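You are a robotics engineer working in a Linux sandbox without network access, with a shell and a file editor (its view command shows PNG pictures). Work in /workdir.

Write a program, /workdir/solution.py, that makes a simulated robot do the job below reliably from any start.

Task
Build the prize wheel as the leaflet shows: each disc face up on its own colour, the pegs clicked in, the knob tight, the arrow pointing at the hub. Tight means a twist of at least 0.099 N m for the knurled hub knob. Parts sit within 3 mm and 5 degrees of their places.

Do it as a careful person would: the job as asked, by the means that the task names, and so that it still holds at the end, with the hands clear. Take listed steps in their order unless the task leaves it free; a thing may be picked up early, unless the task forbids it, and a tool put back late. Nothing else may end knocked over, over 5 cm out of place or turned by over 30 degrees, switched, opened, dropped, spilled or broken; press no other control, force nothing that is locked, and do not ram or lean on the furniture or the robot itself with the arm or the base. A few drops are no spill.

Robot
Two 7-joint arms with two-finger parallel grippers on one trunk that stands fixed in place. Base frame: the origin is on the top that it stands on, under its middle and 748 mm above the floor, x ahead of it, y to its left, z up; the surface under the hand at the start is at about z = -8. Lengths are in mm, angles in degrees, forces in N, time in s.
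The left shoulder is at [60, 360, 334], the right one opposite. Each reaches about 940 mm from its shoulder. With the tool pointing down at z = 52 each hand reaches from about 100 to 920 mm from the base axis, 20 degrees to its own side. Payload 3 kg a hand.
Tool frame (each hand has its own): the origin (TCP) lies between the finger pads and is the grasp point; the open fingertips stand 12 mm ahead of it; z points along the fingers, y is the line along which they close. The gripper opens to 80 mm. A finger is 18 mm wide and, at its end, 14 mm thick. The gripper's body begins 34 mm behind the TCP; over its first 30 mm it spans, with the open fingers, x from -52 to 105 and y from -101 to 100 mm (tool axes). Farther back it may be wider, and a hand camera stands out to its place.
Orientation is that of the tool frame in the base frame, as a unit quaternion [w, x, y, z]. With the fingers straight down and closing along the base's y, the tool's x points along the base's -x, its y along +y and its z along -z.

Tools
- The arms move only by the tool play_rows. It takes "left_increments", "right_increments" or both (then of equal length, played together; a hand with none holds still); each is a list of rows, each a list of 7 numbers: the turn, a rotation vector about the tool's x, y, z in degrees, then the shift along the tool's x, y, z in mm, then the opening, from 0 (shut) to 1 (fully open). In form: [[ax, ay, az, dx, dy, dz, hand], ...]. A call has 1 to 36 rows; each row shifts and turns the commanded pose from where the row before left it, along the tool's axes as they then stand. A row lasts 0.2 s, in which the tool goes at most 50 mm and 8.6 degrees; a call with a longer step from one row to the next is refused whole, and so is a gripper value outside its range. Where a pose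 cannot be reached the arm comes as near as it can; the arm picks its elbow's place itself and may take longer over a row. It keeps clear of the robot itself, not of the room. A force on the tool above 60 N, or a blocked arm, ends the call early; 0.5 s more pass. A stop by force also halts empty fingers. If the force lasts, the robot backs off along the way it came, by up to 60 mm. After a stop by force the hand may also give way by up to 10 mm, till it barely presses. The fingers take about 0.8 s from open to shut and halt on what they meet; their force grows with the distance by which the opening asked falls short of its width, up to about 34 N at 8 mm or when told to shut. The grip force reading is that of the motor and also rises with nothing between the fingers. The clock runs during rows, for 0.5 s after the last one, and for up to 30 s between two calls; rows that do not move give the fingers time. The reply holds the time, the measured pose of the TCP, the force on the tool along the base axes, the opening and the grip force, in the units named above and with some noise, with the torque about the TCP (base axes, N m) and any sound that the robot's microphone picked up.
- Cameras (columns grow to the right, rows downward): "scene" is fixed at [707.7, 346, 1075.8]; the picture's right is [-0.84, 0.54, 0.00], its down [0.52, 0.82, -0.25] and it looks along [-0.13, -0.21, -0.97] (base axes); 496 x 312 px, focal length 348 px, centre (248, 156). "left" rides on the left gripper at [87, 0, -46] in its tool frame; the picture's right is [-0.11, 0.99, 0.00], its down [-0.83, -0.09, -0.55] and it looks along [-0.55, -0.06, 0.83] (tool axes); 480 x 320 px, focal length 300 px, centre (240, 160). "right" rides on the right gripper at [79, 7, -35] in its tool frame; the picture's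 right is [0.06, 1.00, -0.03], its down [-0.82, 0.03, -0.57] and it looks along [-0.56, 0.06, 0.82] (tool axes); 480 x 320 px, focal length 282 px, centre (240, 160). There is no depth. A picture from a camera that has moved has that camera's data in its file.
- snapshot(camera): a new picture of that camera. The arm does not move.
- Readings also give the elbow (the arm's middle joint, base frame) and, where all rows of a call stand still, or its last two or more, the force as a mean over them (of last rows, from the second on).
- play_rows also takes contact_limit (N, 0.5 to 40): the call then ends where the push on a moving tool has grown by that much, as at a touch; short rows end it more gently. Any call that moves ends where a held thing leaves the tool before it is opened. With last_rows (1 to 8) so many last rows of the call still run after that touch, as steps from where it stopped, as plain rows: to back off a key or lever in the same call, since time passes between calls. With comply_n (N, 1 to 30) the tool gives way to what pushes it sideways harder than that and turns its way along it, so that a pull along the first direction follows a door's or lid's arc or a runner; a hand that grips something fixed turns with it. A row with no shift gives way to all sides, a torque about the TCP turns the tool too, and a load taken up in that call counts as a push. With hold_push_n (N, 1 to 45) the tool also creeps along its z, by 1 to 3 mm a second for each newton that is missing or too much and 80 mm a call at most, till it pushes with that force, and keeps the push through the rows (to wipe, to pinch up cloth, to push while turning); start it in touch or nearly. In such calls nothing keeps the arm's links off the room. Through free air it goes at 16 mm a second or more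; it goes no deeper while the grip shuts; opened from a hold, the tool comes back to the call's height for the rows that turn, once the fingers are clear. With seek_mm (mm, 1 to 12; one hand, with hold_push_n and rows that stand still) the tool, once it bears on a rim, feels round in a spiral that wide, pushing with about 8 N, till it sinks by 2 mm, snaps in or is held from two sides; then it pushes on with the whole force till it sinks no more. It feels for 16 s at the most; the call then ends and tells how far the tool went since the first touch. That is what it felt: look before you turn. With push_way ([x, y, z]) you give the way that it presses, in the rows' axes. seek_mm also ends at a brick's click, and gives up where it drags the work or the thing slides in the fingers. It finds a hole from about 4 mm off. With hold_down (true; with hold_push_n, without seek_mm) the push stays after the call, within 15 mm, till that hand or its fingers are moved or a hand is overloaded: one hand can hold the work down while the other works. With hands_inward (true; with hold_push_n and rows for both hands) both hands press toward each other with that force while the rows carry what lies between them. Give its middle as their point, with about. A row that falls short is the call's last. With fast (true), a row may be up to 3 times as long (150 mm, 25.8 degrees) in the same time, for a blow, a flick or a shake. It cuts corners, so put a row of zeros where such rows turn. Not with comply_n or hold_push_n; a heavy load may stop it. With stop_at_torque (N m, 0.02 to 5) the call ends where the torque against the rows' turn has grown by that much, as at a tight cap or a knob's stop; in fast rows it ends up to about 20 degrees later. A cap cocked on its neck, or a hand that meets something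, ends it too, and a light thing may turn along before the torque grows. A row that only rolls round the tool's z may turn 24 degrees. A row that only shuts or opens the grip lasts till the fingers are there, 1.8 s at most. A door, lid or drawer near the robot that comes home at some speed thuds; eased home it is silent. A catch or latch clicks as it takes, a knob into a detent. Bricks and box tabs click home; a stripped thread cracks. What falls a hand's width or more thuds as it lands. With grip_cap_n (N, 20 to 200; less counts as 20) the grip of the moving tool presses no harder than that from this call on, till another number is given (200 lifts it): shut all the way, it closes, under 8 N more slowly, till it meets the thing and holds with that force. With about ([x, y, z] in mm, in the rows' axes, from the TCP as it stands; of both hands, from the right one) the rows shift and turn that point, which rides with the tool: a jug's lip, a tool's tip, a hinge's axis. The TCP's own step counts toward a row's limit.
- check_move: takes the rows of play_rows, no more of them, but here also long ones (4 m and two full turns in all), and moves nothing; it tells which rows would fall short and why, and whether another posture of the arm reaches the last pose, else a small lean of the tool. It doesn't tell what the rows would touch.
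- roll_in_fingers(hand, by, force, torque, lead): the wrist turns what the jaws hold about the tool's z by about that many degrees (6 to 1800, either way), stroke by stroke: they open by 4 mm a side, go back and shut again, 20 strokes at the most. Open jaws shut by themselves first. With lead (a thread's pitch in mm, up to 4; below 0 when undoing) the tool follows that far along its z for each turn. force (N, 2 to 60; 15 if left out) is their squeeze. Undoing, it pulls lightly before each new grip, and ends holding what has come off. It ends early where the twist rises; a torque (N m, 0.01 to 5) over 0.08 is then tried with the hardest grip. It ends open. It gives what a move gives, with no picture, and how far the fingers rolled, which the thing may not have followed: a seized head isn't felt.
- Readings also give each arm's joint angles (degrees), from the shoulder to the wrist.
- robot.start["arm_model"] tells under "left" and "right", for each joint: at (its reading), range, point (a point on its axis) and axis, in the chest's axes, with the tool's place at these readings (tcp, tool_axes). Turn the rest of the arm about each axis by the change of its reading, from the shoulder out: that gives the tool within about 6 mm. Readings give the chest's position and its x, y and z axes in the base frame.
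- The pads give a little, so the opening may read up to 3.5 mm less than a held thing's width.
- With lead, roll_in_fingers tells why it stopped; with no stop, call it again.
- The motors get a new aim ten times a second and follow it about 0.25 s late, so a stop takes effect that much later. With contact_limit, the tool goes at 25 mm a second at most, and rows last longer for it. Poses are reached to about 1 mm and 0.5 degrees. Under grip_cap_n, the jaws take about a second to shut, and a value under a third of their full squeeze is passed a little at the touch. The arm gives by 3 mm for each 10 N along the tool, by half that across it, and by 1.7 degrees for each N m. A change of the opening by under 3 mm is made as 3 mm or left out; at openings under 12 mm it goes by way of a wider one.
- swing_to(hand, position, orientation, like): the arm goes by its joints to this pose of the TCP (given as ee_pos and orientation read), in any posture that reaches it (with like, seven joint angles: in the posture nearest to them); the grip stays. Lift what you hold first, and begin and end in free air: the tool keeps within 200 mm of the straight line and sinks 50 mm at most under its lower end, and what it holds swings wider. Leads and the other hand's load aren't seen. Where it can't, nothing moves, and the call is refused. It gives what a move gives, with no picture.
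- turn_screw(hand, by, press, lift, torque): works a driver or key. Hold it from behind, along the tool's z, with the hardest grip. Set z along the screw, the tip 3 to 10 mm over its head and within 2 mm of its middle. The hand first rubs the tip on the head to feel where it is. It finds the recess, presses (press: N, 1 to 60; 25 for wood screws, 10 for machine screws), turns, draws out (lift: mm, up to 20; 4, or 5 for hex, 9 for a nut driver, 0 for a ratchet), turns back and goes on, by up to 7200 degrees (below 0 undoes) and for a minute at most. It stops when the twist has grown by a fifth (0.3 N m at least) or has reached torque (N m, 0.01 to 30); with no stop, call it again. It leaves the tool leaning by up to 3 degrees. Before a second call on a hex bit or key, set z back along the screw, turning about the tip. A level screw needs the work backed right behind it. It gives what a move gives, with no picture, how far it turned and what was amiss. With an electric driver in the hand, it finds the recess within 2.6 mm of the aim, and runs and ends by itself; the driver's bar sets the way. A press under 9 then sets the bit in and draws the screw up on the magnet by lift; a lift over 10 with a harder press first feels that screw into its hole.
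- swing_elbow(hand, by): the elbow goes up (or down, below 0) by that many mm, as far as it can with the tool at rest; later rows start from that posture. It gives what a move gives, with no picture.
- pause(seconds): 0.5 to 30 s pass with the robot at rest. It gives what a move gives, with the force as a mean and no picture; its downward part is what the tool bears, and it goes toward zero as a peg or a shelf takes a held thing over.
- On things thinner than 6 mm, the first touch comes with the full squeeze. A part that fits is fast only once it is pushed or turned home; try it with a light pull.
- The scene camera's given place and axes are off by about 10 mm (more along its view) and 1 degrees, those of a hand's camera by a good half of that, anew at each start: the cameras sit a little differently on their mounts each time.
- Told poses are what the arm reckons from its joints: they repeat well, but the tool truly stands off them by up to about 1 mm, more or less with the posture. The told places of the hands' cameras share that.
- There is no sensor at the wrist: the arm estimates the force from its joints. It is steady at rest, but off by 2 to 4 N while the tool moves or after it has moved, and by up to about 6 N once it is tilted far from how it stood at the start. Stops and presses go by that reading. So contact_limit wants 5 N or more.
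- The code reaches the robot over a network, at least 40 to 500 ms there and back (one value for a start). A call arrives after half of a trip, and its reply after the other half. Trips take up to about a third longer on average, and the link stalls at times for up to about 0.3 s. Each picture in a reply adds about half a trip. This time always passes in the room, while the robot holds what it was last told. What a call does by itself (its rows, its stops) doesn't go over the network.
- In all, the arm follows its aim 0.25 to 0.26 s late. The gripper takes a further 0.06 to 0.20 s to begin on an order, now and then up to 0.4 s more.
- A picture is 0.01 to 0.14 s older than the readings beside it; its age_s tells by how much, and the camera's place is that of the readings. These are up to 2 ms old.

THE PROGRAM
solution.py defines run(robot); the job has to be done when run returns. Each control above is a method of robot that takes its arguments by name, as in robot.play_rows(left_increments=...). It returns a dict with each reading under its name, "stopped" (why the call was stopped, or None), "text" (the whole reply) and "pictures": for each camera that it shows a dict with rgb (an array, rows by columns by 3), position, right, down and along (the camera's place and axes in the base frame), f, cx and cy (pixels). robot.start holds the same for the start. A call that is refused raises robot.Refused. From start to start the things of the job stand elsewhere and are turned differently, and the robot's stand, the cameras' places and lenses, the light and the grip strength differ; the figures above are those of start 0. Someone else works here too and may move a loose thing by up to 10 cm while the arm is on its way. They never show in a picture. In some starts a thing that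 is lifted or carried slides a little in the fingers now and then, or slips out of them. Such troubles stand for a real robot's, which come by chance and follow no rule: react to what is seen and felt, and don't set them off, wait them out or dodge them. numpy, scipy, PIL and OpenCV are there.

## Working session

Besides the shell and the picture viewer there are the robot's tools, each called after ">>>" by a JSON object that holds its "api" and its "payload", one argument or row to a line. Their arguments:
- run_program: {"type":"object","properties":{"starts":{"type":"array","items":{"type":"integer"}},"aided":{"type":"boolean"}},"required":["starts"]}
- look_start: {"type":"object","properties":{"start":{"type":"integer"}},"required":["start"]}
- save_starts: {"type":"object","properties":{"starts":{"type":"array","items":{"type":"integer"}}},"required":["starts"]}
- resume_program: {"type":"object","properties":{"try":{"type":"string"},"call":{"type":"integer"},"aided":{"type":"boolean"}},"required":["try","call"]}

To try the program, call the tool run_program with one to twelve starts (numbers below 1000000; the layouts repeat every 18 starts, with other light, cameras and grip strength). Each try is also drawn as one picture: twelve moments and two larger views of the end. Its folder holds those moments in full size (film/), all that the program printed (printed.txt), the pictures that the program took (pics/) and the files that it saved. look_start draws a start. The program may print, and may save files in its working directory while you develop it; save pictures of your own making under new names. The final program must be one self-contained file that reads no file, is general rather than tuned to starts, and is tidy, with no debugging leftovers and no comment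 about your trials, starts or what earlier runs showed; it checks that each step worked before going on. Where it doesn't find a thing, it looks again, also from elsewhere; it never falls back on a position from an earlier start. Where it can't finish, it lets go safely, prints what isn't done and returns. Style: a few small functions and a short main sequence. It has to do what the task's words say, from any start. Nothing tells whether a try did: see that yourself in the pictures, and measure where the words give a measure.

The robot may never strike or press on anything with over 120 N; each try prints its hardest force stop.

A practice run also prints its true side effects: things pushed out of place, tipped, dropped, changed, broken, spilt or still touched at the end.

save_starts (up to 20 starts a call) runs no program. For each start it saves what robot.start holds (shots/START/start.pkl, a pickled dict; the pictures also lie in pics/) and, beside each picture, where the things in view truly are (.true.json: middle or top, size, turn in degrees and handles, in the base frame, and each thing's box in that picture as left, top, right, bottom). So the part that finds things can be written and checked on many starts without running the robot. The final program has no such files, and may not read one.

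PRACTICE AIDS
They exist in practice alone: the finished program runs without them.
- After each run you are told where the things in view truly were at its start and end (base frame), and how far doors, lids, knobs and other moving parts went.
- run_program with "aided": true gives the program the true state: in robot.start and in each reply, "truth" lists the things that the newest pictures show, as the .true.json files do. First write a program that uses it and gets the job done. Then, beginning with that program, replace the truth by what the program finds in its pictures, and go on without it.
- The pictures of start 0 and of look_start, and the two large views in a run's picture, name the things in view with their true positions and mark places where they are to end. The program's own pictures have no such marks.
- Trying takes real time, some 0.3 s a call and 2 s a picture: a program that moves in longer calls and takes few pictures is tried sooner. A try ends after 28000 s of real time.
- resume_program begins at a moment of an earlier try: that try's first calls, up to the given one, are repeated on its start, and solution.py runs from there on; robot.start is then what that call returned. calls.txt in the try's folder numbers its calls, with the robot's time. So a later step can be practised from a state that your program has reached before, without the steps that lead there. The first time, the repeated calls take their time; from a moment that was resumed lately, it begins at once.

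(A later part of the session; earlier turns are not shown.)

```bash
cd /workdir && ls -la runs/047_start129 runs/047_start136; for d in runs/047_*; do echo $d; tail -n 3 $d/printed.txt 2>/dev/null | cut -c1-200; done; ls -la solution.py
```

```text
runs/047_start129:
total 27416
drwxr-xr-x   4 agent agent  12288 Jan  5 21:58 .
drwxr-xr-x 184 agent agent   4096 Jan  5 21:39 ..
drwxr-xr-x   2 agent agent  36864 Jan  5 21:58 .link
-rw-r--r--   1 agent agent  68282 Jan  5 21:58 log.txt
drwxr-xr-x   2 agent agent  12288 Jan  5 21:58 pics
-rw-r--r--   1 agent agent     81 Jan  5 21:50 printed.txt
-rw-r--r--   1 agent agent   1345 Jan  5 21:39 s0000.pkl
-rw-r--r--   1 agent agent   3077 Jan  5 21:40 s0044.pkl
-rw-r--r--   1 agent agent   3077 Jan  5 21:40 s0049.pkl
-rw-r--r--   1 agent agent   3079 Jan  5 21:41 s0071.pkl
-rw-r--r--   1 agent agent   7325 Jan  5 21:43 s0096.pkl
-rw-r--r--   1 agent agent   7123 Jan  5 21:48 s0127.pkl
-rw-r--r--   1 agent agent   7327 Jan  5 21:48 s0131.pkl
-rw-r--r--   1 agent agent   7131 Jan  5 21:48 s0157.pkl
-rw-r--r--   1 agent agent   7351 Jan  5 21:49 s0195.pkl
-rw-r--r--   1 agent agent   7136 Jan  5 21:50 s0227.pkl
-rw-r--r--   1 agent agent   7156 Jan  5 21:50 s0248.pkl
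-rw-r--r--   1 agent agent   7138 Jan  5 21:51 s0279.pkl
-rw-r--r--   1 agent agent   7140 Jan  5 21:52 s0304.pkl
-rw-r--r--   1 agent agent   7142 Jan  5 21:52 s0329.pkl
-rw-r--r--   1 agent agent   7144 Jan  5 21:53 s0369.pkl
-rw-r--r--   1 agent agent   7342 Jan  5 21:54 s0373.pkl
-rw-r--r--   1 agent agent   7148 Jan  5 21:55 s0420.pkl
-rw-r--r--   1 agent agent   7151 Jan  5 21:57 s0487.pkl
-rw-r--r--   1 agent agent  91622 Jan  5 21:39 solution.py
-rw-r--r--   1 agent agent   3927 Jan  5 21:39 v001.pkl
-rw-r--r--   1 agent agent 219918 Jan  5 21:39 v001.png
-rw-r--r--   1 agent agent   3929 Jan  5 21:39 v002.pkl
-rw-r--r--   1 agent agent 228002 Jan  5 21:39 v002.png
-rw-r--r--   1 agent agent   3929 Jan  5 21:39 v003.pkl
-rw-r--r--   1 agent agent 237719 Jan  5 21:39 v003.png
-rw-r--r--   1 agent agent   3929 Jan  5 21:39 v004.pkl
-rw-r--r--   1 agent agent 228520 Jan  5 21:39 v004.png
-rw-r--r--   1 agent agent   3929 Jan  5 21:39 v005.pkl
-rw-r--r--   1 agent agent 229435 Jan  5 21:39 v005.png
-rw-r--r--   1 agent agent   4140 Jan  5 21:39 v006.pkl
-rw-r--r--   1 agent agent 202274 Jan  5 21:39 v006.png
-rw-r--r--   1 agent agent   4140 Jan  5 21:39 v007.pkl
-rw-r--r--   1 agent agent 210407 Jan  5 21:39 v007.png
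-rw-r--r--   1 agent agent   4140 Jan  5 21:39 v008.pkl
-rw-r--r--   1 agent agent 202276 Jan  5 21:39 v008.png
-rw-r--r--   1 agent agent   5217 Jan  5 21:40 v009.pkl
-rw-r--r--   1 agent agent 217234 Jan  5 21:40 v009.png
-rw-r--r--   1 agent agent   5843 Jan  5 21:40 v010.pkl
-rw-r--r--   1 agent agent 214864 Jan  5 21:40 v010.png
-rw-r--r--   1 agent agent   5843 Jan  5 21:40 v011.pkl
-rw-r--r--   1 agent agent 203313 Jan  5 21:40 v011.png
-rw-r--r--   1 agent agent   5836 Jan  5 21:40 v012.pkl
-rw-r--r--   1 agent agent 234629 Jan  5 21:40 v012.png
-rw-r--r--   1 agent agent   5861 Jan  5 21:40 v013.pkl
-rw-r--r--   1 agent agent 203541 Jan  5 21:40 v013.png
-rw-r--r--   1 agent agent   5861 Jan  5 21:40 v014.pkl
-rw-r--r--   1 agent agent 199596 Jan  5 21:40 v014.png
-rw-r--r--   1 agent agent   5639 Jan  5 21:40 v015.pkl
-rw-r--r--   1 agent agent 187973 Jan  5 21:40 v015.png
-rw-r--r--   1 agent agent   5840 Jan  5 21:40 v016.pkl
-rw-r--r--   1 agent agent 195304 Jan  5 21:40 v016.png
-rw-r--r--   1 agent agent   5658 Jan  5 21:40 v017.pkl
-rw-r--r--   1 agent agent 221049 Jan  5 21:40 v017.png
-rw-r--r--   1 agent agent   5658 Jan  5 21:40 v018.pkl
-rw-r--r--   1 agent agent 205240 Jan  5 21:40 v018.png
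-rw-r--r--   1 agent agent   5651 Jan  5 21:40 v019.pkl
-rw-r--r--   1 agent agent 234858 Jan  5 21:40 v019.png
-rw-r--r--   1 agent agent   5653 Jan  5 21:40 v020.pkl
-rw-r--r--   1 agent agent 237450 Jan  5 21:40 v020.png
-rw-r--r--   1 agent agent   5653 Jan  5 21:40 v021.pkl
-rw-r--r--   1 agent agent 229396 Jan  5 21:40 v021.png
-rw-r--r--   1 agent agent   5433 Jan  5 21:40 v022.pkl
-rw-r--r--   1 agent agent 231660 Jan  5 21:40 v022.png
-rw-r--r--   1 agent agent   5632 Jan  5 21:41 v023.pkl
-rw-r--r--   1 agent agent 229525 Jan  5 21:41 v023.png
-rw-r--r--   1 agent agent   5642 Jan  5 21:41 v024.pkl
-rw-r--r--   1 agent agent 234967 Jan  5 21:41 v024.png
-rw-r--r--   1 agent agent   5639 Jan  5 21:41 v025.pkl
-rw-r--r--   1 agent agent 233572 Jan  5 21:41 v025.png
-rw-r--r--   1 agent agent   5639 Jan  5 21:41 v026.pkl
-rw-r--r--   1 agent agent 238980 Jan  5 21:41 v026.png
-rw-r--r--   1 agent agent   5652 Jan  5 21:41 v027.pkl
-rw-r--r--   1 agent agent 237311 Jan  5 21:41 v027.png
-rw-r--r--   1 agent agent   5652 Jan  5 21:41 v028.pkl
-rw-r--r--   1 agent agent 248227 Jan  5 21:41 v028.png
-rw-r--r--   1 agent agent   5652 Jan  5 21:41 v029.pkl
-rw-r--r--   1 agent agent 244219 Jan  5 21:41 v029.png
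-rw-r--r--   1 agent agent   5652 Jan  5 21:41 v030.pkl
-rw-r--r--   1 agent agent 269024 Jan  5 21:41 v030.png
-rw-r--r--   1 agent agent   5701 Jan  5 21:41 v031.pkl
-rw-r--r--   1 agent agent 220543 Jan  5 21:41 v031.png
-rw-r--r--   1 agent agent   5701 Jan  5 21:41 v032.pkl
-rw-r--r--   1 agent agent 207815 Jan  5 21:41 v032.png
-rw-r--r--   1 agent agent   5701 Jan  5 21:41 v033.pkl
-rw-r--r--   1 agent agent 204161 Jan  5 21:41 v033.png
-rw-r--r--   1 agent agent   6691 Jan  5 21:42 v034.pkl
-rw-r--r--   1 agent agent 193785 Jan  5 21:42 v034.png
-rw-r--r--   1 agent agent   6691 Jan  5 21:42 v035.pkl
-rw-r--r--   1 agent agent 226132 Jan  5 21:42 v035.png
-rw-r--r--   1 agent agent   6691 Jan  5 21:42 v036.pkl
-rw-r--r--   1 agent agent 213582 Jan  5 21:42 v036.png
-rw-r--r--   1 agent agent   9927 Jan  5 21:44 v037.pkl
-rw-r--r--   1 agent agent 233536 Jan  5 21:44 v037.png
-rw-r--r--   1 agent agent   9927 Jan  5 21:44 v038.pkl
-rw-r--r--   1 agent agent 231533 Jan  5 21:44 v038.png
-rw-r--r--   1 agent agent   9934 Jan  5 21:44 v039.pkl
-rw-r--r--   1 agent agent 194430 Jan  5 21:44 v039.png
-rw-r--r--   1 agent agent   9934 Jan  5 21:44 v040.pkl
-rw-r--r--   1 agent agent 199540 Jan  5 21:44 v040.png
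-rw-r--r--   1 agent agent   9715 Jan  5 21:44 v041.pkl
-rw-r--r--   1 agent agent 195919 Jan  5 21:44 v041.png
-rw-r--r--   1 agent agent   9913 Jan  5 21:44 v042.pkl
-rw-r--r--   1 agent agent 241673 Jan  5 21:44 v042.png
-rw-r--r--   1 agent agent   9724 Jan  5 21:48 v043.pkl
-rw-r--r--   1 agent agent 232982 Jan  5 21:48 v043.png
-rw-r--r--   1 agent agent   9724 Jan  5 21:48 v044.pkl
-rw-r--r--   1 agent agent 233650 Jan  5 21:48 v044.png
-rw-r--r--   1 agent agent   9937 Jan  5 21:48 v045.pkl
-rw-r--r--   1 agent agent 236922 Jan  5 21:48 v045.png
-rw-r--r--   1 agent agent   9937 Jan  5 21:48 v046.pkl
-rw-r--r--   1 agent agent 242820 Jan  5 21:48 v046.png
-rw-r--r--   1 agent agent   9934 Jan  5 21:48 v047.pkl
-rw-r--r--   1 agent agent 203868 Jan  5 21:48 v047.png
-rw-r--r--   1 agent agent   9934 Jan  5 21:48 v048.pkl
-rw-r--r--   1 agent agent 202582 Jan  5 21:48 v048.png
-rw-r--r--   1 agent agent   9717 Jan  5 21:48 v049.pkl
-rw-r--r--   1 agent agent 168465 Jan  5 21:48 v049.png
-rw-r--r--   1 agent agent   9913 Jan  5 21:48 v050.pkl
-rw-r--r--   1 agent agent 238698 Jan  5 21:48 v050.png
-rw-r--r--   1 agent agent   9739 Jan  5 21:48 v051.pkl
-rw-r--r--   1 agent agent 233364 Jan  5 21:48 v051.png
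-rw-r--r--   1 agent agent   9739 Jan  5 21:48 v052.pkl
-rw-r--r--   1 agent agent 239984 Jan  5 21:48 v052.png
-rw-r--r--   1 agent agent   9920 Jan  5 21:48 v053.pkl
-rw-r--r--   1 agent agent 199849 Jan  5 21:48 v053.png
-rw-r--r--   1 agent agent   9920 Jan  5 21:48 v054.pkl
-rw-r--r--   1 agent agent 209056 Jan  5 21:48 v054.png
-rw-r--r--   1 agent agent   9706 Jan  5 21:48 v055.pkl
-rw-r--r--   1 agent agent 201361 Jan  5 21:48 v055.png
-rw-r--r--   1 agent agent   9899 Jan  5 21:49 v056.pkl
-rw-r--r--   1 agent agent 229772 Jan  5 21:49 v056.png
-rw-r--r--   1 agent agent   9944 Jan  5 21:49 v057.pkl
-rw-r--r--   1 agent agent 245273 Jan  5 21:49 v057.png
-rw-r--r--   1 agent agent   9944 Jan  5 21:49 v058.pkl
-rw-r--r--   1 agent agent 244116 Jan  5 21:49 v058.png
-rw-r--r--   1 agent agent   9915 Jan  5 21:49 v059.pkl
-rw-r--r--   1 agent agent 202714 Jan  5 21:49 v059.png
-rw-r--r--   1 agent agent   9915 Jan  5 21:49 v060.pkl
-rw-r--r--   1 agent agent 220929 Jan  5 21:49 v060.png
-rw-r--r--   1 agent agent   9915 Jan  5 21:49 v061.pkl
-rw-r--r--   1 agent agent 216477 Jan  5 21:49 v061.png
-rw-r--r--   1 agent agent   9921 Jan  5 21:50 v062.pkl
-rw-r--r--   1 agent agent 203746 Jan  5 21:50 v062.png
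-rw-r--r--   1 agent agent   9921 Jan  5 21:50 v063.pkl
-rw-r--r--   1 agent agent 215132 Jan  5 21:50 v063.png
-rw-r--r--   1 agent agent   9707 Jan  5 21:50 v064.pkl
-rw-r--r--   1 agent agent 203161 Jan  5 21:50 v064.png
-rw-r--r--   1 agent agent   9900 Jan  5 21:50 v065.pkl
-rw-r--r--   1 agent agent 225903 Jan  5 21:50 v065.png
-rw-r--r--   1 agent agent   9737 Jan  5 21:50 v066.pkl
-rw-r--r--   1 agent agent 243801 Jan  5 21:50 v066.png
-rw-r--r--   1 agent agent   9728 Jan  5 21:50 v067.pkl
-rw-r--r--   1 agent agent 238443 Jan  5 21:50 v067.png
-rw-r--r--   1 agent agent   9932 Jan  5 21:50 v068.pkl
-rw-r--r--   1 agent agent 191946 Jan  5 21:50 v068.png
-rw-r--r--   1 agent agent   9932 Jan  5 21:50 v069.pkl
-rw-r--r--   1 agent agent 207000 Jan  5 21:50 v069.png
-rw-r--r--   1 agent agent   9718 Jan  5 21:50 v070.pkl
-rw-r--r--   1 agent agent 180406 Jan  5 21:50 v070.png
-rw-r--r--   1 agent agent   9758 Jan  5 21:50 v071.pkl
-rw-r--r--   1 agent agent 235462 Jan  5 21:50 v071.png
-rw-r--r--   1 agent agent   9749 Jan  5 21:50 v072.pkl
-rw-r--r--   1 agent agent 245822 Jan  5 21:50 v072.png
-rw-r--r--   1 agent agent   9728 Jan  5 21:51 v073.pkl
-rw-r--r--   1 agent agent 214707 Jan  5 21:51 v073.png
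-rw-r--r--   1 agent agent   9729 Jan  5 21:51 v074.pkl
-rw-r--r--   1 agent agent 196575 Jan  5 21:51 v074.png
-rw-r--r--   1 agent agent   9729 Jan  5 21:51 v075.pkl
-rw-r--r--   1 agent agent 200661 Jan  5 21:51 v075.png
-rw-r--r--   1 agent agent   9933 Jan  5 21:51 v076.pkl
-rw-r--r--   1 agent agent 193429 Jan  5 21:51 v076.png
-rw-r--r--   1 agent agent   9933 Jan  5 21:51 v077.pkl
-rw-r--r--   1 agent agent 195188 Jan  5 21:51 v077.png
-rw-r--r--   1 agent agent   9719 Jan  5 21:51 v078.pkl
-rw-r--r--   1 agent agent 174168 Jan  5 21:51 v078.png
-rw-r--r--   1 agent agent   9912 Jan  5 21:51 v079.pkl
-rw-r--r--   1 agent agent 238902 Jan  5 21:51 v079.png
-rw-r--r--   1 agent agent   9740 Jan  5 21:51 v080.pkl
-rw-r--r--   1 agent agent 233621 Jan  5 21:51 v080.png
-rw-r--r--   1 agent agent   9731 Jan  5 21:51 v081.pkl
-rw-r--r--   1 agent agent 239493 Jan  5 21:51 v081.png
-rw-r--r--   1 agent agent   9935 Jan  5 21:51 v082.pkl
-rw-r--r--   1 agent agent 192000 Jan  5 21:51 v082.png
-rw-r--r--   1 agent agent   9935 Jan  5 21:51 v083.pkl
-rw-r--r--   1 agent agent 196221 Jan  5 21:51 v083.png
-rw-r--r--   1 agent agent   9721 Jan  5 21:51 v084.pkl
-rw-r--r--   1 agent agent 160050 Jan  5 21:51 v084.png
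-rw-r--r--   1 agent agent   9914 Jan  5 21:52 v085.pkl
-rw-r--r--   1 agent agent 246518 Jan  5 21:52 v085.png
-rw-r--r--   1 agent agent   9742 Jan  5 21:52 v086.pkl
-rw-r--r--   1 agent agent 240675 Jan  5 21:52 v086.png
-rw-r--r--   1 agent agent   9733 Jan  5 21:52 v087.pkl
-rw-r--r--   1 agent agent 234741 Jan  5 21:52 v087.png
-rw-r--r--   1 agent agent   9928 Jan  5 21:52 v088.pkl
-rw-r--r--   1 agent agent 197684 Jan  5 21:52 v088.png
-rw-r--r--   1 agent agent   9928 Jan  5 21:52 v089.pkl
-rw-r--r--   1 agent agent 187484 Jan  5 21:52 v089.png
-rw-r--r--   1 agent agent   9723 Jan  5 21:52 v090.pkl
-rw-r--r--   1 agent agent 179901 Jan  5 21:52 v090.png
-rw-r--r--   1 agent agent   9916 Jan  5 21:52 v091.pkl
-rw-r--r--   1 agent agent 218066 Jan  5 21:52 v091.png
-rw-r--r--   1 agent agent   9744 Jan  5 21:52 v092.pkl
-rw-r--r--   1 agent agent 234083 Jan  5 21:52 v092.png
-rw-r--r--   1 agent agent   9735 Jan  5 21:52 v093.pkl
-rw-r--r--   1 agent agent 238742 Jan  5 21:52 v093.png
-rw-r--r--   1 agent agent   9930 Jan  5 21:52 v094.pkl
-rw-r--r--   1 agent agent 183013 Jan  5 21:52 v094.png
-rw-r--r--   1 agent agent   9939 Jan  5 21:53 v095.pkl
-rw-r--r--   1 agent agent 179912 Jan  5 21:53 v095.png
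-rw-r--r--   1 agent agent   9725 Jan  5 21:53 v096.pkl
-rw-r--r--   1 agent agent 166120 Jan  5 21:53 v096.png
-rw-r--r--   1 agent agent   9918 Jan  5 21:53 v097.pkl
-rw-r--r--   1 agent agent 231148 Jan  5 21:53 v097.png
-rw-r--r--   1 agent agent   9918 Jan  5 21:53 v098.pkl
-rw-r--r--   1 agent agent 227721 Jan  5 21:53 v098.png
-rw-r--r--   1 agent agent   9746 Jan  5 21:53 v099.pkl
-rw-r--r--   1 agent agent 233160 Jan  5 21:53 v099.png
-rw-r--r--   1 agent agent   9737 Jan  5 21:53 v100.pkl
-rw-r--r--   1 agent agent 239517 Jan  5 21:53 v100.png
-rw-r--r--   1 agent agent   9958 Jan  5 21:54 v101.pkl
-rw-r--r--   1 agent agent 244194 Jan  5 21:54 v101.png
-rw-r--r--   1 agent agent   9949 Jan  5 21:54 v102.pkl
-rw-r--r--   1 agent agent 236321 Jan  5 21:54 v102.png
-rw-r--r--   1 agent agent   9946 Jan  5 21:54 v103.pkl
-rw-r--r--   1 agent agent 210950 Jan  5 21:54 v103.png
-rw-r--r--   1 agent agent   9946 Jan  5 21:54 v104.pkl
-rw-r--r--   1 agent agent 203958 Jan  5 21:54 v104.png
-rw-r--r--   1 agent agent   9729 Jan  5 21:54 v105.pkl
-rw-r--r--   1 agent agent 186663 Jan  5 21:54 v105.png
-rw-r--r--   1 agent agent   9926 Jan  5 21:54 v106.pkl
-rw-r--r--   1 agent agent 213027 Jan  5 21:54 v106.png
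-rw-r--r--   1 agent agent   9752 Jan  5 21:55 v107.pkl
-rw-r--r--   1 agent agent 231488 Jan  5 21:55 v107.png
-rw-r--r--   1 agent agent   9752 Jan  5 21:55 v108.pkl
-rw-r--r--   1 agent agent 226699 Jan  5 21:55 v108.png
-rw-r--r--   1 agent agent   9931 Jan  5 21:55 v109.pkl
-rw-r--r--   1 agent agent 191604 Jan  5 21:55 v109.png
-rw-r--r--   1 agent agent   9931 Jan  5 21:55 v110.pkl
-rw-r--r--   1 agent agent 185996 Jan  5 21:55 v110.png
-rw-r--r--   1 agent agent   9717 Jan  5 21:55 v111.pkl
-rw-r--r--   1 agent agent 184928 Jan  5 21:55 v111.png
-rw-r--r--   1 agent agent   9931 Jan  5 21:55 v112.pkl
-rw-r--r--   1 agent agent 191551 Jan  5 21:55 v112.png
-rw-r--r--   1 agent agent   9931 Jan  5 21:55 v113.pkl
-rw-r--r--   1 agent agent 187235 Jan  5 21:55 v113.png
-rw-r--r--   1 agent agent   9717 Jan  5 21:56 v114.pkl
-rw-r--r--   1 agent agent 180800 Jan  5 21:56 v114.png
-rw-r--r--   1 agent agent   9911 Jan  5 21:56 v115.pkl
-rw-r--r--   1 agent agent 223599 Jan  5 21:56 v115.png
-rw-r--r--   1 agent agent   9740 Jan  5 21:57 v116.pkl
-rw-r--r--   1 agent agent 232312 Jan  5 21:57 v116.png
-rw-r--r--   1 agent agent   9740 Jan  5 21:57 v117.pkl
-rw-r--r--   1 agent agent 227742 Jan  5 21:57 v117.png
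-rw-r--r--   1 agent agent   9934 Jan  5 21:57 v118.pkl
-rw-r--r--   1 agent agent 210966 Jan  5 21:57 v118.png
-rw-r--r--   1 agent agent   9934 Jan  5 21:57 v119.pkl
-rw-r--r--   1 agent agent 202865 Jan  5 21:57 v119.png
-rw-r--r--   1 agent agent   9720 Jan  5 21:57 v120.pkl
-rw-r--r--   1 agent agent 207275 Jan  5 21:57 v120.png
-rw-r--r--   1 agent agent   9914 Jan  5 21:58 v121.pkl
-rw-r--r--   1 agent agent 213641 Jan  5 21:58 v121.png

runs/047_start136:
< truncated lines 272-286 >
...   1 agent agent   7527 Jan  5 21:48 s0158.pkl
-rw-r--r--   1 agent agent   7531 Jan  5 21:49 s0183.pkl
-rw-r--r--   1 agent agent   7533 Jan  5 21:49 s0208.pkl
-rw-r--r--   1 agent agent   7535 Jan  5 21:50 s0233.pkl
-rw-r--r--   1 agent agent   7538 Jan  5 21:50 s0258.pkl
-rw-r--r--   1 agent agent   7540 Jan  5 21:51 s0283.pkl
-rw-r--r--   1 agent agent   7738 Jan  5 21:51 s0287.pkl
-rw-r--r--   1 agent agent   7346 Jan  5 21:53 s0350.pkl
-rw-r--r--   1 agent agent   7349 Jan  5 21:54 s0403.pkl
-rw-r--r--   1 agent agent   7351 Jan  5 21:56 s0469.pkl
-rw-r--r--   1 agent agent   7371 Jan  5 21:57 s0507.pkl
-rw-r--r--   1 agent agent  91622 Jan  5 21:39 solution.py
-rw-r--r--   1 agent agent   3927 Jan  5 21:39 v001.pkl
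-rw-r--r--   1 agent agent 196673 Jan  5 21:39 v001.png
-rw-r--r--   1 agent agent   3929 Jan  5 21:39 v002.pkl
-rw-r--r--   1 agent agent 214095 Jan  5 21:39 v002.png
-rw-r--r--   1 agent agent   3929 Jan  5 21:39 v003.pkl
-rw-r--r--   1 agent agent 219978 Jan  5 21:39 v003.png
-rw-r--r--   1 agent agent   3929 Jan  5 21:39 v004.pkl
-rw-r--r--   1 agent agent 215648 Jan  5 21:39 v004.png
-rw-r--r--   1 agent agent   3929 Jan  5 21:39 v005.pkl
-rw-r--r--   1 agent agent 220143 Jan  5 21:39 v005.png
-rw-r--r--   1 agent agent   4140 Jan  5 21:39 v006.pkl
-rw-r--r--   1 agent agent 155192 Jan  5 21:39 v006.png
-rw-r--r--   1 agent agent   4140 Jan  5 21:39 v007.pkl
-rw-r--r--   1 agent agent 157781 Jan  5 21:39 v007.png
-rw-r--r--   1 agent agent   4140 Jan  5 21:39 v008.pkl
-rw-r--r--   1 agent agent 144856 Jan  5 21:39 v008.png
-rw-r--r--   1 agent agent   5415 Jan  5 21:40 v009.pkl
-rw-r--r--   1 agent agent 185607 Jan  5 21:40 v009.png
-rw-r--r--   1 agent agent   6041 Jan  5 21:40 v010.pkl
-rw-r--r--   1 agent agent 188265 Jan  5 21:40 v010.png
-rw-r--r--   1 agent agent   6041 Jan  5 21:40 v011.pkl
-rw-r--r--   1 agent agent 161747 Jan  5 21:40 v011.png
-rw-r--r--   1 agent agent   6034 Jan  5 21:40 v012.pkl
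-rw-r--r--   1 agent agent 254193 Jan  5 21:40 v012.png
-rw-r--r--   1 agent agent   6059 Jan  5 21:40 v013.pkl
-rw-r--r--   1 agent agent 191367 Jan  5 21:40 v013.png
-rw-r--r--   1 agent agent   6059 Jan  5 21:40 v014.pkl
-rw-r--r--   1 agent agent 177084 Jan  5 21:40 v014.png
-rw-r--r--   1 agent agent   5837 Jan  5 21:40 v015.pkl
-rw-r--r--   1 agent agent 162598 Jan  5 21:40 v015.png
-rw-r--r--   1 agent agent   6038 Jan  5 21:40 v016.pkl
-rw-r--r--   1 agent agent 141619 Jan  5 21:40 v016.png
-rw-r--r--   1 agent agent   5856 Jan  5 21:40 v017.pkl
-rw-r--r--   1 agent agent 188475 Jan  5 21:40 v017.png
-rw-r--r--   1 agent agent   5856 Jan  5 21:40 v018.pkl
-rw-r--r--   1 agent agent 166238 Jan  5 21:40 v018.png
-rw-r--r--   1 agent agent   5849 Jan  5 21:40 v019.pkl
-rw-r--r--   1 agent agent 253880 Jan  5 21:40 v019.png
-rw-r--r--   1 agent agent   5851 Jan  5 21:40 v020.pkl
-rw-r--r--   1 agent agent 220480 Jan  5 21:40 v020.png
-rw-r--r--   1 agent agent   5851 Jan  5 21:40 v021.pkl
-rw-r--r--   1 agent agent 225742 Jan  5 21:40 v021.png
-rw-r--r--   1 agent agent   5631 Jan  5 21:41 v022.pkl
-rw-r--r--   1 agent agent 221488 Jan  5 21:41 v022.png
-rw-r--r--   1 agent agent   5830 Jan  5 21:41 v023.pkl
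-rw-r--r--   1 agent agent 186389 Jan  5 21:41 v023.png
-rw-r--r--   1 agent agent   5840 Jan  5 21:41 v024.pkl
-rw-r--r--   1 agent agent 253125 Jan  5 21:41 v024.png
-rw-r--r--   1 agent agent   5837 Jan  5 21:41 v025.pkl
-rw-r--r--   1 agent agent 211799 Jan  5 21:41 v025.png
-rw-r--r--   1 agent agent   5837 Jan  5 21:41 v026.pkl
-rw-r--r--   1 agent agent 211942 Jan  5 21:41 v026.png
-rw-r--r--   1 agent agent   5850 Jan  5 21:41 v027.pkl
-rw-r--r--   1 agent agent 236775 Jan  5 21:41 v027.png
-rw-r--r--   1 agent agent   5850 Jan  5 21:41 v028.pkl
-rw-r--r--   1 agent agent 233078 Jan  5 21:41 v028.png
-rw-r--r--   1 agent agent   5850 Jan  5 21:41 v029.pkl
-rw-r--r--   1 agent agent 231187 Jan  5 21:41 v029.png
-rw-r--r--   1 agent agent   5850 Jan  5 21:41 v030.pkl
-rw-r--r--   1 agent agent 260469 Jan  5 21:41 v030.png
-rw-r--r--   1 agent agent   5899 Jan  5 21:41 v031.pkl
-rw-r--r--   1 agent agent 219720 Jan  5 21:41 v031.png
-rw-r--r--   1 agent agent   5899 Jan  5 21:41 v032.pkl
-rw-r--r--   1 agent agent 200576 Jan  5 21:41 v032.png
-rw-r--r--   1 agent agent   5899 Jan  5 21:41 v033.pkl
-rw-r--r--   1 agent agent 197938 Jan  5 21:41 v033.png
-rw-r--r--   1 agent agent   7693 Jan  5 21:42 v034.pkl
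-rw-r--r--   1 agent agent 177032 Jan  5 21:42 v034.png
-rw-r--r--   1 agent agent   7693 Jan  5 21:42 v035.pkl
-rw-r--r--   1 agent agent 184764 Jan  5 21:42 v035.png
-rw-r--r--   1 agent agent   7693 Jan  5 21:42 v036.pkl
-rw-r--r--   1 agent agent 175678 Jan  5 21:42 v036.png
-rw-r--r--   1 agent agent  10329 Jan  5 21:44 v037.pkl
-rw-r--r--   1 agent agent 209019 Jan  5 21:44 v037.png
-rw-r--r--   1 agent agent  10329 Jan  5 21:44 v038.pkl
-rw-r--r--   1 agent agent 212329 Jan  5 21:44 v038.png
-rw-r--r--   1 agent agent  10336 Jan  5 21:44 v039.pkl
-rw-r--r--   1 agent agent 162469 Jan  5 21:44 v039.png
-rw-r--r--   1 agent agent  10336 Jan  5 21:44 v040.pkl
-rw-r--r--   1 agent agent 170325 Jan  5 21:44 v040.png
-rw-r--r--   1 agent agent  10117 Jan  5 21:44 v041.pkl
-rw-r--r--   1 agent agent 151051 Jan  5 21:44 v041.png
-rw-r--r--   1 agent agent  10315 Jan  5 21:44 v042.pkl
-rw-r--r--   1 agent agent 217038 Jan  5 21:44 v042.png
-rw-r--r--   1 agent agent  10126 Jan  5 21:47 v043.pkl
-rw-r--r--   1 agent agent 210076 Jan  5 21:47 v043.png
-rw-r--r--   1 agent agent  10126 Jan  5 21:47 v044.pkl
-rw-r--r--   1 agent agent 218880 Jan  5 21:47 v044.png
-rw-r--r--   1 agent agent  10339 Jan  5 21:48 v045.pkl
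-rw-r--r--   1 agent agent 222798 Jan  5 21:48 v045.png
-rw-r--r--   1 agent agent  10339 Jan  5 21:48 v046.pkl
-rw-r--r--   1 agent agent 232514 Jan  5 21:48 v046.png
-rw-r--r--   1 agent agent  10336 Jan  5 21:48 v047.pkl
-rw-r--r--   1 agent agent 210299 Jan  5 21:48 v047.png
-rw-r--r--   1 agent agent  10336 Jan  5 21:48 v048.pkl
-rw-r--r--   1 agent agent 199853 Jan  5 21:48 v048.png
-rw-r--r--   1 agent agent  10119 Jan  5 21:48 v049.pkl
-rw-r--r--   1 agent agent 175820 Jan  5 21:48 v049.png
-rw-r--r--   1 agent agent  10315 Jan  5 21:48 v050.pkl
-rw-r--r--   1 agent agent 221422 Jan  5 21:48 v050.png
-rw-r--r--   1 agent agent  10141 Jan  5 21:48 v051.pkl
-rw-r--r--   1 agent agent 221499 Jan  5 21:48 v051.png
-rw-r--r--   1 agent agent  10141 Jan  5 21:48 v052.pkl
-rw-r--r--   1 agent agent 235208 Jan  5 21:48 v052.png
-rw-r--r--   1 agent agent  10322 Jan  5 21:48 v053.pkl
-rw-r--r--   1 agent agent 198567 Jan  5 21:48 v053.png
-rw-r--r--   1 agent agent  10322 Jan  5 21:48 v054.pkl
-rw-r--r--   1 agent agent 205691 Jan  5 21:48 v054.png
-rw-r--r--   1 agent agent  10108 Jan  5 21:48 v055.pkl
-rw-r--r--   1 agent agent 171273 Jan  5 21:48 v055.png
-rw-r--r--   1 agent agent  10301 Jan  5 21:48 v056.pkl
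-rw-r--r--   1 agent agent 221586 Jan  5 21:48 v056.png
-rw-r--r--   1 agent agent  10130 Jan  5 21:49 v057.pkl
-rw-r--r--   1 agent agent 223284 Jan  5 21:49 v057.png
-rw-r--r--   1 agent agent  10130 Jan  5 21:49 v058.pkl
-rw-r--r--   1 agent agent 232497 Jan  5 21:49 v058.png
-rw-r--r--   1 agent agent  10325 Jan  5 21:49 v059.pkl
-rw-r--r--   1 agent agent 195413 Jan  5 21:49 v059.png
-rw-r--r--   1 agent agent  10325 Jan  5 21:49 v060.pkl
-rw-r--r--   1 agent agent 185916 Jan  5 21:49 v060.png
-rw-r--r--   1 agent agent  10111 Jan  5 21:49 v061.pkl
-rw-r--r--   1 agent agent 152729 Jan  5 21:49 v061.png
-rw-r--r--   1 agent agent  10304 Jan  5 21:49 v062.pkl
-rw-r--r--   1 agent agent 230329 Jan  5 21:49 v062.png
-rw-r--r--   1 agent agent  10132 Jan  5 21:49 v063.pkl
-rw-r--r--   1 agent agent 223494 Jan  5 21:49 v063.png
-rw-r--r--   1 agent agent  10132 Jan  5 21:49 v064.pkl
-rw-r--r--   1 agent agent 239439 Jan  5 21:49 v064.png
-rw-r--r--   1 agent agent  10327 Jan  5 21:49 v065.pkl
-rw-r--r--   1 agent agent 200858 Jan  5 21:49 v065.png
-rw-r--r--   1 agent agent  10327 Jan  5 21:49 v066.pkl
-rw-r--r--   1 agent agent 188382 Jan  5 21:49 v066.png
-rw-r--r--   1 agent agent  10113 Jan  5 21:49 v067.pkl
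-rw-r--r--   1 agent agent 161450 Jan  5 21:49 v067.png
-rw-r--r--   1 agent agent  10306 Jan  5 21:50 v068.pkl
-rw-r--r--   1 agent agent 222364 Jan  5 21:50 v068.png
-rw-r--r--   1 agent agent  10134 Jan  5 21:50 v069.pkl
-rw-r--r--   1 agent agent 227358 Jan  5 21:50 v069.png
-rw-r--r--   1 agent agent  10134 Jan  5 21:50 v070.pkl
-rw-r--r--   1 agent agent 231623 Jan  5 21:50 v070.png
-rw-r--r--   1 agent agent  10329 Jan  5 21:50 v071.pkl
-rw-r--r--   1 agent agent 184521 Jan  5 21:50 v071.png
-rw-r--r--   1 agent agent  10329 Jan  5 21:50 v072.pkl
-rw-r--r--   1 agent agent 180257 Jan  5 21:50 v072.png
-rw-r--r--   1 agent agent  10115 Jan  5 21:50 v073.pkl
-rw-r--r--   1 agent agent 166914 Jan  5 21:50 v073.png
-rw-r--r--   1 agent agent  10308 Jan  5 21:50 v074.pkl
-rw-r--r--   1 agent agent 200104 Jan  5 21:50 v074.png
-rw-r--r--   1 agent agent  10137 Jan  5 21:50 v075.pkl
-rw-r--r--   1 agent agent 226623 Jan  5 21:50 v075.png
-rw-r--r--   1 agent agent  10137 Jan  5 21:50 v076.pkl
-rw-r--r--   1 agent agent 235676 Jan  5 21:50 v076.png
-rw-r--r--   1 agent agent  10332 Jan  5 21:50 v077.pkl
-rw-r--r--   1 agent agent 199874 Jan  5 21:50 v077.png
-rw-r--r--   1 agent agent  10332 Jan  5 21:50 v078.pkl
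-rw-r--r--   1 agent agent 193524 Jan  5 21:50 v078.png
-rw-r--r--   1 agent agent  10118 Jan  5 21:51 v079.pkl
-rw-r--r--   1 agent agent 171850 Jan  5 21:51 v079.png
-rw-r--r--   1 agent agent  10311 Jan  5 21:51 v080.pkl
-rw-r--r--   1 agent agent 215719 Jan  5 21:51 v080.png
-rw-r--r--   1 agent agent  10139 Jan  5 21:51 v081.pkl
-rw-r--r--   1 agent agent 228537 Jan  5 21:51 v081.png
-rw-r--r--   1 agent agent  10139 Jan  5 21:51 v082.pkl
-rw-r--r--   1 agent agent 231133 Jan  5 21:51 v082.png
-rw-r--r--   1 agent agent  10351 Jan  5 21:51 v083.pkl
-rw-r--r--   1 agent agent 225865 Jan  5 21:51 v083.png
-rw-r--r--   1 agent agent  10351 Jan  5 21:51 v084.pkl
-rw-r--r--   1 agent agent 230006 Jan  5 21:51 v084.png
-rw-r--r--   1 agent agent  10348 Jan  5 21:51 v085.pkl
-rw-r--r--   1 agent agent 197812 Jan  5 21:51 v085.png
-rw-r--r--   1 agent agent  10348 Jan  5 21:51 v086.pkl
-rw-r--r--   1 agent agent 196917 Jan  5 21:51 v086.png
-rw-r--r--   1 agent agent  10131 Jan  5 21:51 v087.pkl
-rw-r--r--   1 agent agent 191278 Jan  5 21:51 v087.png
-rw-r--r--   1 agent agent  10348 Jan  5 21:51 v088.pkl
-rw-r--r--   1 agent agent 187070 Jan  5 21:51 v088.png
-rw-r--r--   1 agent agent  10348 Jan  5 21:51 v089.pkl
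-rw-r--r--   1 agent agent 183120 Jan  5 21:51 v089.png
-rw-r--r--   1 agent agent   9930 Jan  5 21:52 v090.pkl
-rw-r--r--   1 agent agent 176976 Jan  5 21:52 v090.png
-rw-r--r--   1 agent agent  10127 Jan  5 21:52 v091.pkl
-rw-r--r--   1 agent agent 181521 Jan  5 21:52 v091.png
-rw-r--r--   1 agent agent   9953 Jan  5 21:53 v092.pkl
-rw-r--r--   1 agent agent 208530 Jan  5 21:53 v092.png
-rw-r--r--   1 agent agent   9953 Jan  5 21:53 v093.pkl
-rw-r--r--   1 agent agent 219828 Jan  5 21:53 v093.png
-rw-r--r--   1 agent agent  10132 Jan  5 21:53 v094.pkl
-rw-r--r--   1 agent agent 189468 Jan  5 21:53 v094.png
-rw-r--r--   1 agent agent  10132 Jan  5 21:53 v095.pkl
-rw-r--r--   1 agent agent 181904 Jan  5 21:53 v095.png
-rw-r--r--   1 agent agent   9918 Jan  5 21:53 v096.pkl
-rw-r--r--   1 agent agent 181096 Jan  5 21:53 v096.png
-rw-r--r--   1 agent agent  10112 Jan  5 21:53 v097.pkl
-rw-r--r--   1 agent agent 180779 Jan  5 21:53 v097.png
-rw-r--r--   1 agent agent   9941 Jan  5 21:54 v098.pkl
-rw-r--r--   1 agent agent 212252 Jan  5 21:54 v098.png
-rw-r--r--   1 agent agent   9941 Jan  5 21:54 v099.pkl
-rw-r--r--   1 agent agent 214065 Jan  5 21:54 v099.png
-rw-r--r--   1 agent agent  10135 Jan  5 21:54 v100.pkl
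-rw-r--r--   1 agent agent 184382 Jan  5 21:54 v100.png
-rw-r--r--   1 agent agent  10135 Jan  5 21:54 v101.pkl
-rw-r--r--   1 agent agent 184149 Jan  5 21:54 v101.png
-rw-r--r--   1 agent agent   9921 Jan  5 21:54 v102.pkl
-rw-r--r--   1 agent agent 196883 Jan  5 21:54 v102.png
-rw-r--r--   1 agent agent  10135 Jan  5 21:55 v103.pkl
-rw-r--r--   1 agent agent 181939 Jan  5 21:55 v103.png
-rw-r--r--   1 agent agent  10135 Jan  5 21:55 v104.pkl
-rw-r--r--   1 agent agent 176516 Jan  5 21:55 v104.png
-rw-r--r--   1 agent agent   9921 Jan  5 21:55 v105.pkl
-rw-r--r--   1 agent agent 162699 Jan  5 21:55 v105.png
-rw-r--r--   1 agent agent  10115 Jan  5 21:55 v106.pkl
-rw-r--r--   1 agent agent 194658 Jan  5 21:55 v106.png
-rw-r--r--   1 agent agent   9943 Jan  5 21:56 v107.pkl
-rw-r--r--   1 agent agent 211600 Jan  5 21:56 v107.png
-rw-r--r--   1 agent agent   9943 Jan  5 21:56 v108.pkl
-rw-r--r--   1 agent agent 214443 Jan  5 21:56 v108.png
-rw-r--r--   1 agent agent  10137 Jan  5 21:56 v109.pkl
-rw-r--r--   1 agent agent 180234 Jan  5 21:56 v109.png
-rw-r--r--   1 agent agent  10137 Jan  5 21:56 v110.pkl
-rw-r--r--   1 agent agent 187649 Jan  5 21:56 v110.png
-rw-r--r--   1 agent agent   9923 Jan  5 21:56 v111.pkl
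-rw-r--r--   1 agent agent 179150 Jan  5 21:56 v111.png
-rw-r--r--   1 agent agent  10137 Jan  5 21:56 v112.pkl
-rw-r--r--   1 agent agent 178947 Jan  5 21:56 v112.png
-rw-r--r--   1 agent agent  10137 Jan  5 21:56 v113.pkl
-rw-r--r--   1 agent agent 177199 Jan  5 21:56 v113.png
-rw-r--r--   1 agent agent   9923 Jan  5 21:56 v114.pkl
-rw-r--r--   1 agent agent 158988 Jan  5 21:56 v114.png
-rw-r--r--   1 agent agent   9963 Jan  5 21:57 v115.pkl
-rw-r--r--   1 agent agent 223849 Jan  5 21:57 v115.png
-rw-r--r--   1 agent agent   9963 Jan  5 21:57 v116.pkl
-rw-r--r--   1 agent agent 231769 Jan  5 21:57 v116.png
-rw-r--r--   1 agent agent   9933 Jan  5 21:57 v117.pkl
-rw-r--r--   1 agent agent 181230 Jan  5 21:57 v117.png
-rw-r--r--   1 agent agent   9933 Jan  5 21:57 v118.pkl
-rw-r--r--   1 agent agent 181151 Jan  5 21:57 v118.png
-rw-r--r--   1 agent agent   9933 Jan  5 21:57 v119.pkl
-rw-r--r--   1 agent agent 188588 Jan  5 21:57 v119.png
-rw-r--r--   1 agent agent  10731 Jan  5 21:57 v120.pkl
-rw-r--r--   1 agent agent 190107 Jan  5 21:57 v120.png
-rw-r--r--   1 agent agent  10731 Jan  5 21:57 v121.pkl
-rw-r--r--   1 agent agent 175349 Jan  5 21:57 v121.png
-rw-r--r--   1 agent agent  10319 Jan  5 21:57 v122.pkl
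-rw-r--r--   1 agent agent 179373 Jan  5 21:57 v122.png
-rw-r--r--   1 agent agent  10513 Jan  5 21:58 v123.pkl
-rw-r--r--   1 agent agent 185253 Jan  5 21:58 v123.png
runs/047_start129
Mishap: the disc slid in the fingers
Mishap: the disc slipped out of the fingers
runs/047_start130
Mishap: the disc is no longer where it was
runs/047_start131
Mishap: the spindle is no longer where it was
Mishap: the wheel is no longer where it was
runs/047_start132
runs/047_start133
Mishap: the disc is no longer where it was
runs/047_start134
Mishap: the peg is no longer where it was
runs/047_start135
runs/047_start136
Mishap: the peg slipped out of the fingers
-rw-r--r-- 1 agent agent 91622 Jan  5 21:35 solution.py
```

```bash
cd /workdir && for d in runs/047_*; do echo $d $(stat -c %y $d/log.txt | cut -c12-19); tail -n 2 $d/log.txt | cut -c1-150; done; dmesg 2>/dev/null | tail -3
```

```text
runs/047_start129 21:58:22
 525 1093.5    r close_in.move 2 [420.0, 66.9, 82.7] F [0.6, 0.1, 0.9] w 9.9 g36 q [-10 125   9  30  19] 
 526 1094.7    r close_in.move 2 [420.3, 66.7, 79.3] F [-0.3, 0.3, 2.0] w 9.9 g36 q [-10 125   9  29  19] 
runs/047_start130 21:58:26
 505 1042.3    r click.move 1 [593.6, 40.7, 70.6] F [-1.4, -0.3, 23.1] w 11.0 g30 q [-17  99  18  41  23] 
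 506 1043.3    r click.move 1 [593.6, 40.1, 67.3] F [0.5, 0.8, 21.4] w 11.0 g30 q [-17  98  18  41  23] {'heard': 'snap'}
runs/047_start131 21:58:28
 523  978.6    r click.move 1 [623.9, 97.5, 62.8] F [-0.5, 1.9, 17.1] w 9.9 g45 q [-13  81  14  48  19] 
 524  979.5    r click.move 1 [623.8, 97.6, 62.6] F [-0.4, 1.9, 21.7] w 9.9 g45 q [-13  81  14  47  19] 
runs/047_start132 21:58:26
 567 1034.7    r close_in.move 2 [514.1, 186.6, 87.3] F [0.6, 1.7, 0.3] w 10.1 g46 q [-10  87   9  48   8] 
 568 1035.7    r close_in.move 2 [515.1, 187.3, 82.7] F [0.6, 1.2, 1.0] w 10.1 g46 q [-10  86   9  47   8] 
runs/047_start133 21:58:25
 611 1107.8 PIC 137 right place_peg.hover
 611 1107.8 HOVER goal [514.7 109.6  71. ] x [-0.4 -0.9  0. ] crowd 0.3 held [ 0.1  0.  15.7] peg [515.5 111.3  78.5] tilt 0 ERR [ 0.5  0.3 -0.5] true
runs/047_start134 21:58:28
 556  988.3    r hand_over.feel_to 7 [501.0, 278.5, 121.0] F [-1.6, -0.4, -0.8] w 26.4 g0 q [19 90 61 16 -6] 
 557  989.5    r grip.open 1 [501.1, 277.9, 121.7] F [-2.7, -2.2, -0.2] w 11.5 g40 q [19 90 61 16 -6] 
runs/047_start135 21:58:23
 608 1002.6    l lift.move 3 [714.4, 301.5, 29.8] F [-0.9, -1.3, -0.6] w 30.8 g62 q [  1 100   0  35   1] 
 608 1002.6 PICK held [0.3 0.  7.9] [-76.6 -64.4 -76.5]
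runs/047_start136 21:58:25
 554 1083.5    r close_in.move 2 [508.5, 24.0, 79.0] F [1.5, -1.2, 1.5] w 9.8 g48 q [-14 118  12  33  33] 
 555 1084.6    r close_in.move 2 [508.6, 23.8, 75.5] F [1.1, -2.1, 0.0] w 9.8 g48 q [-14 118  12  33  33] 
```

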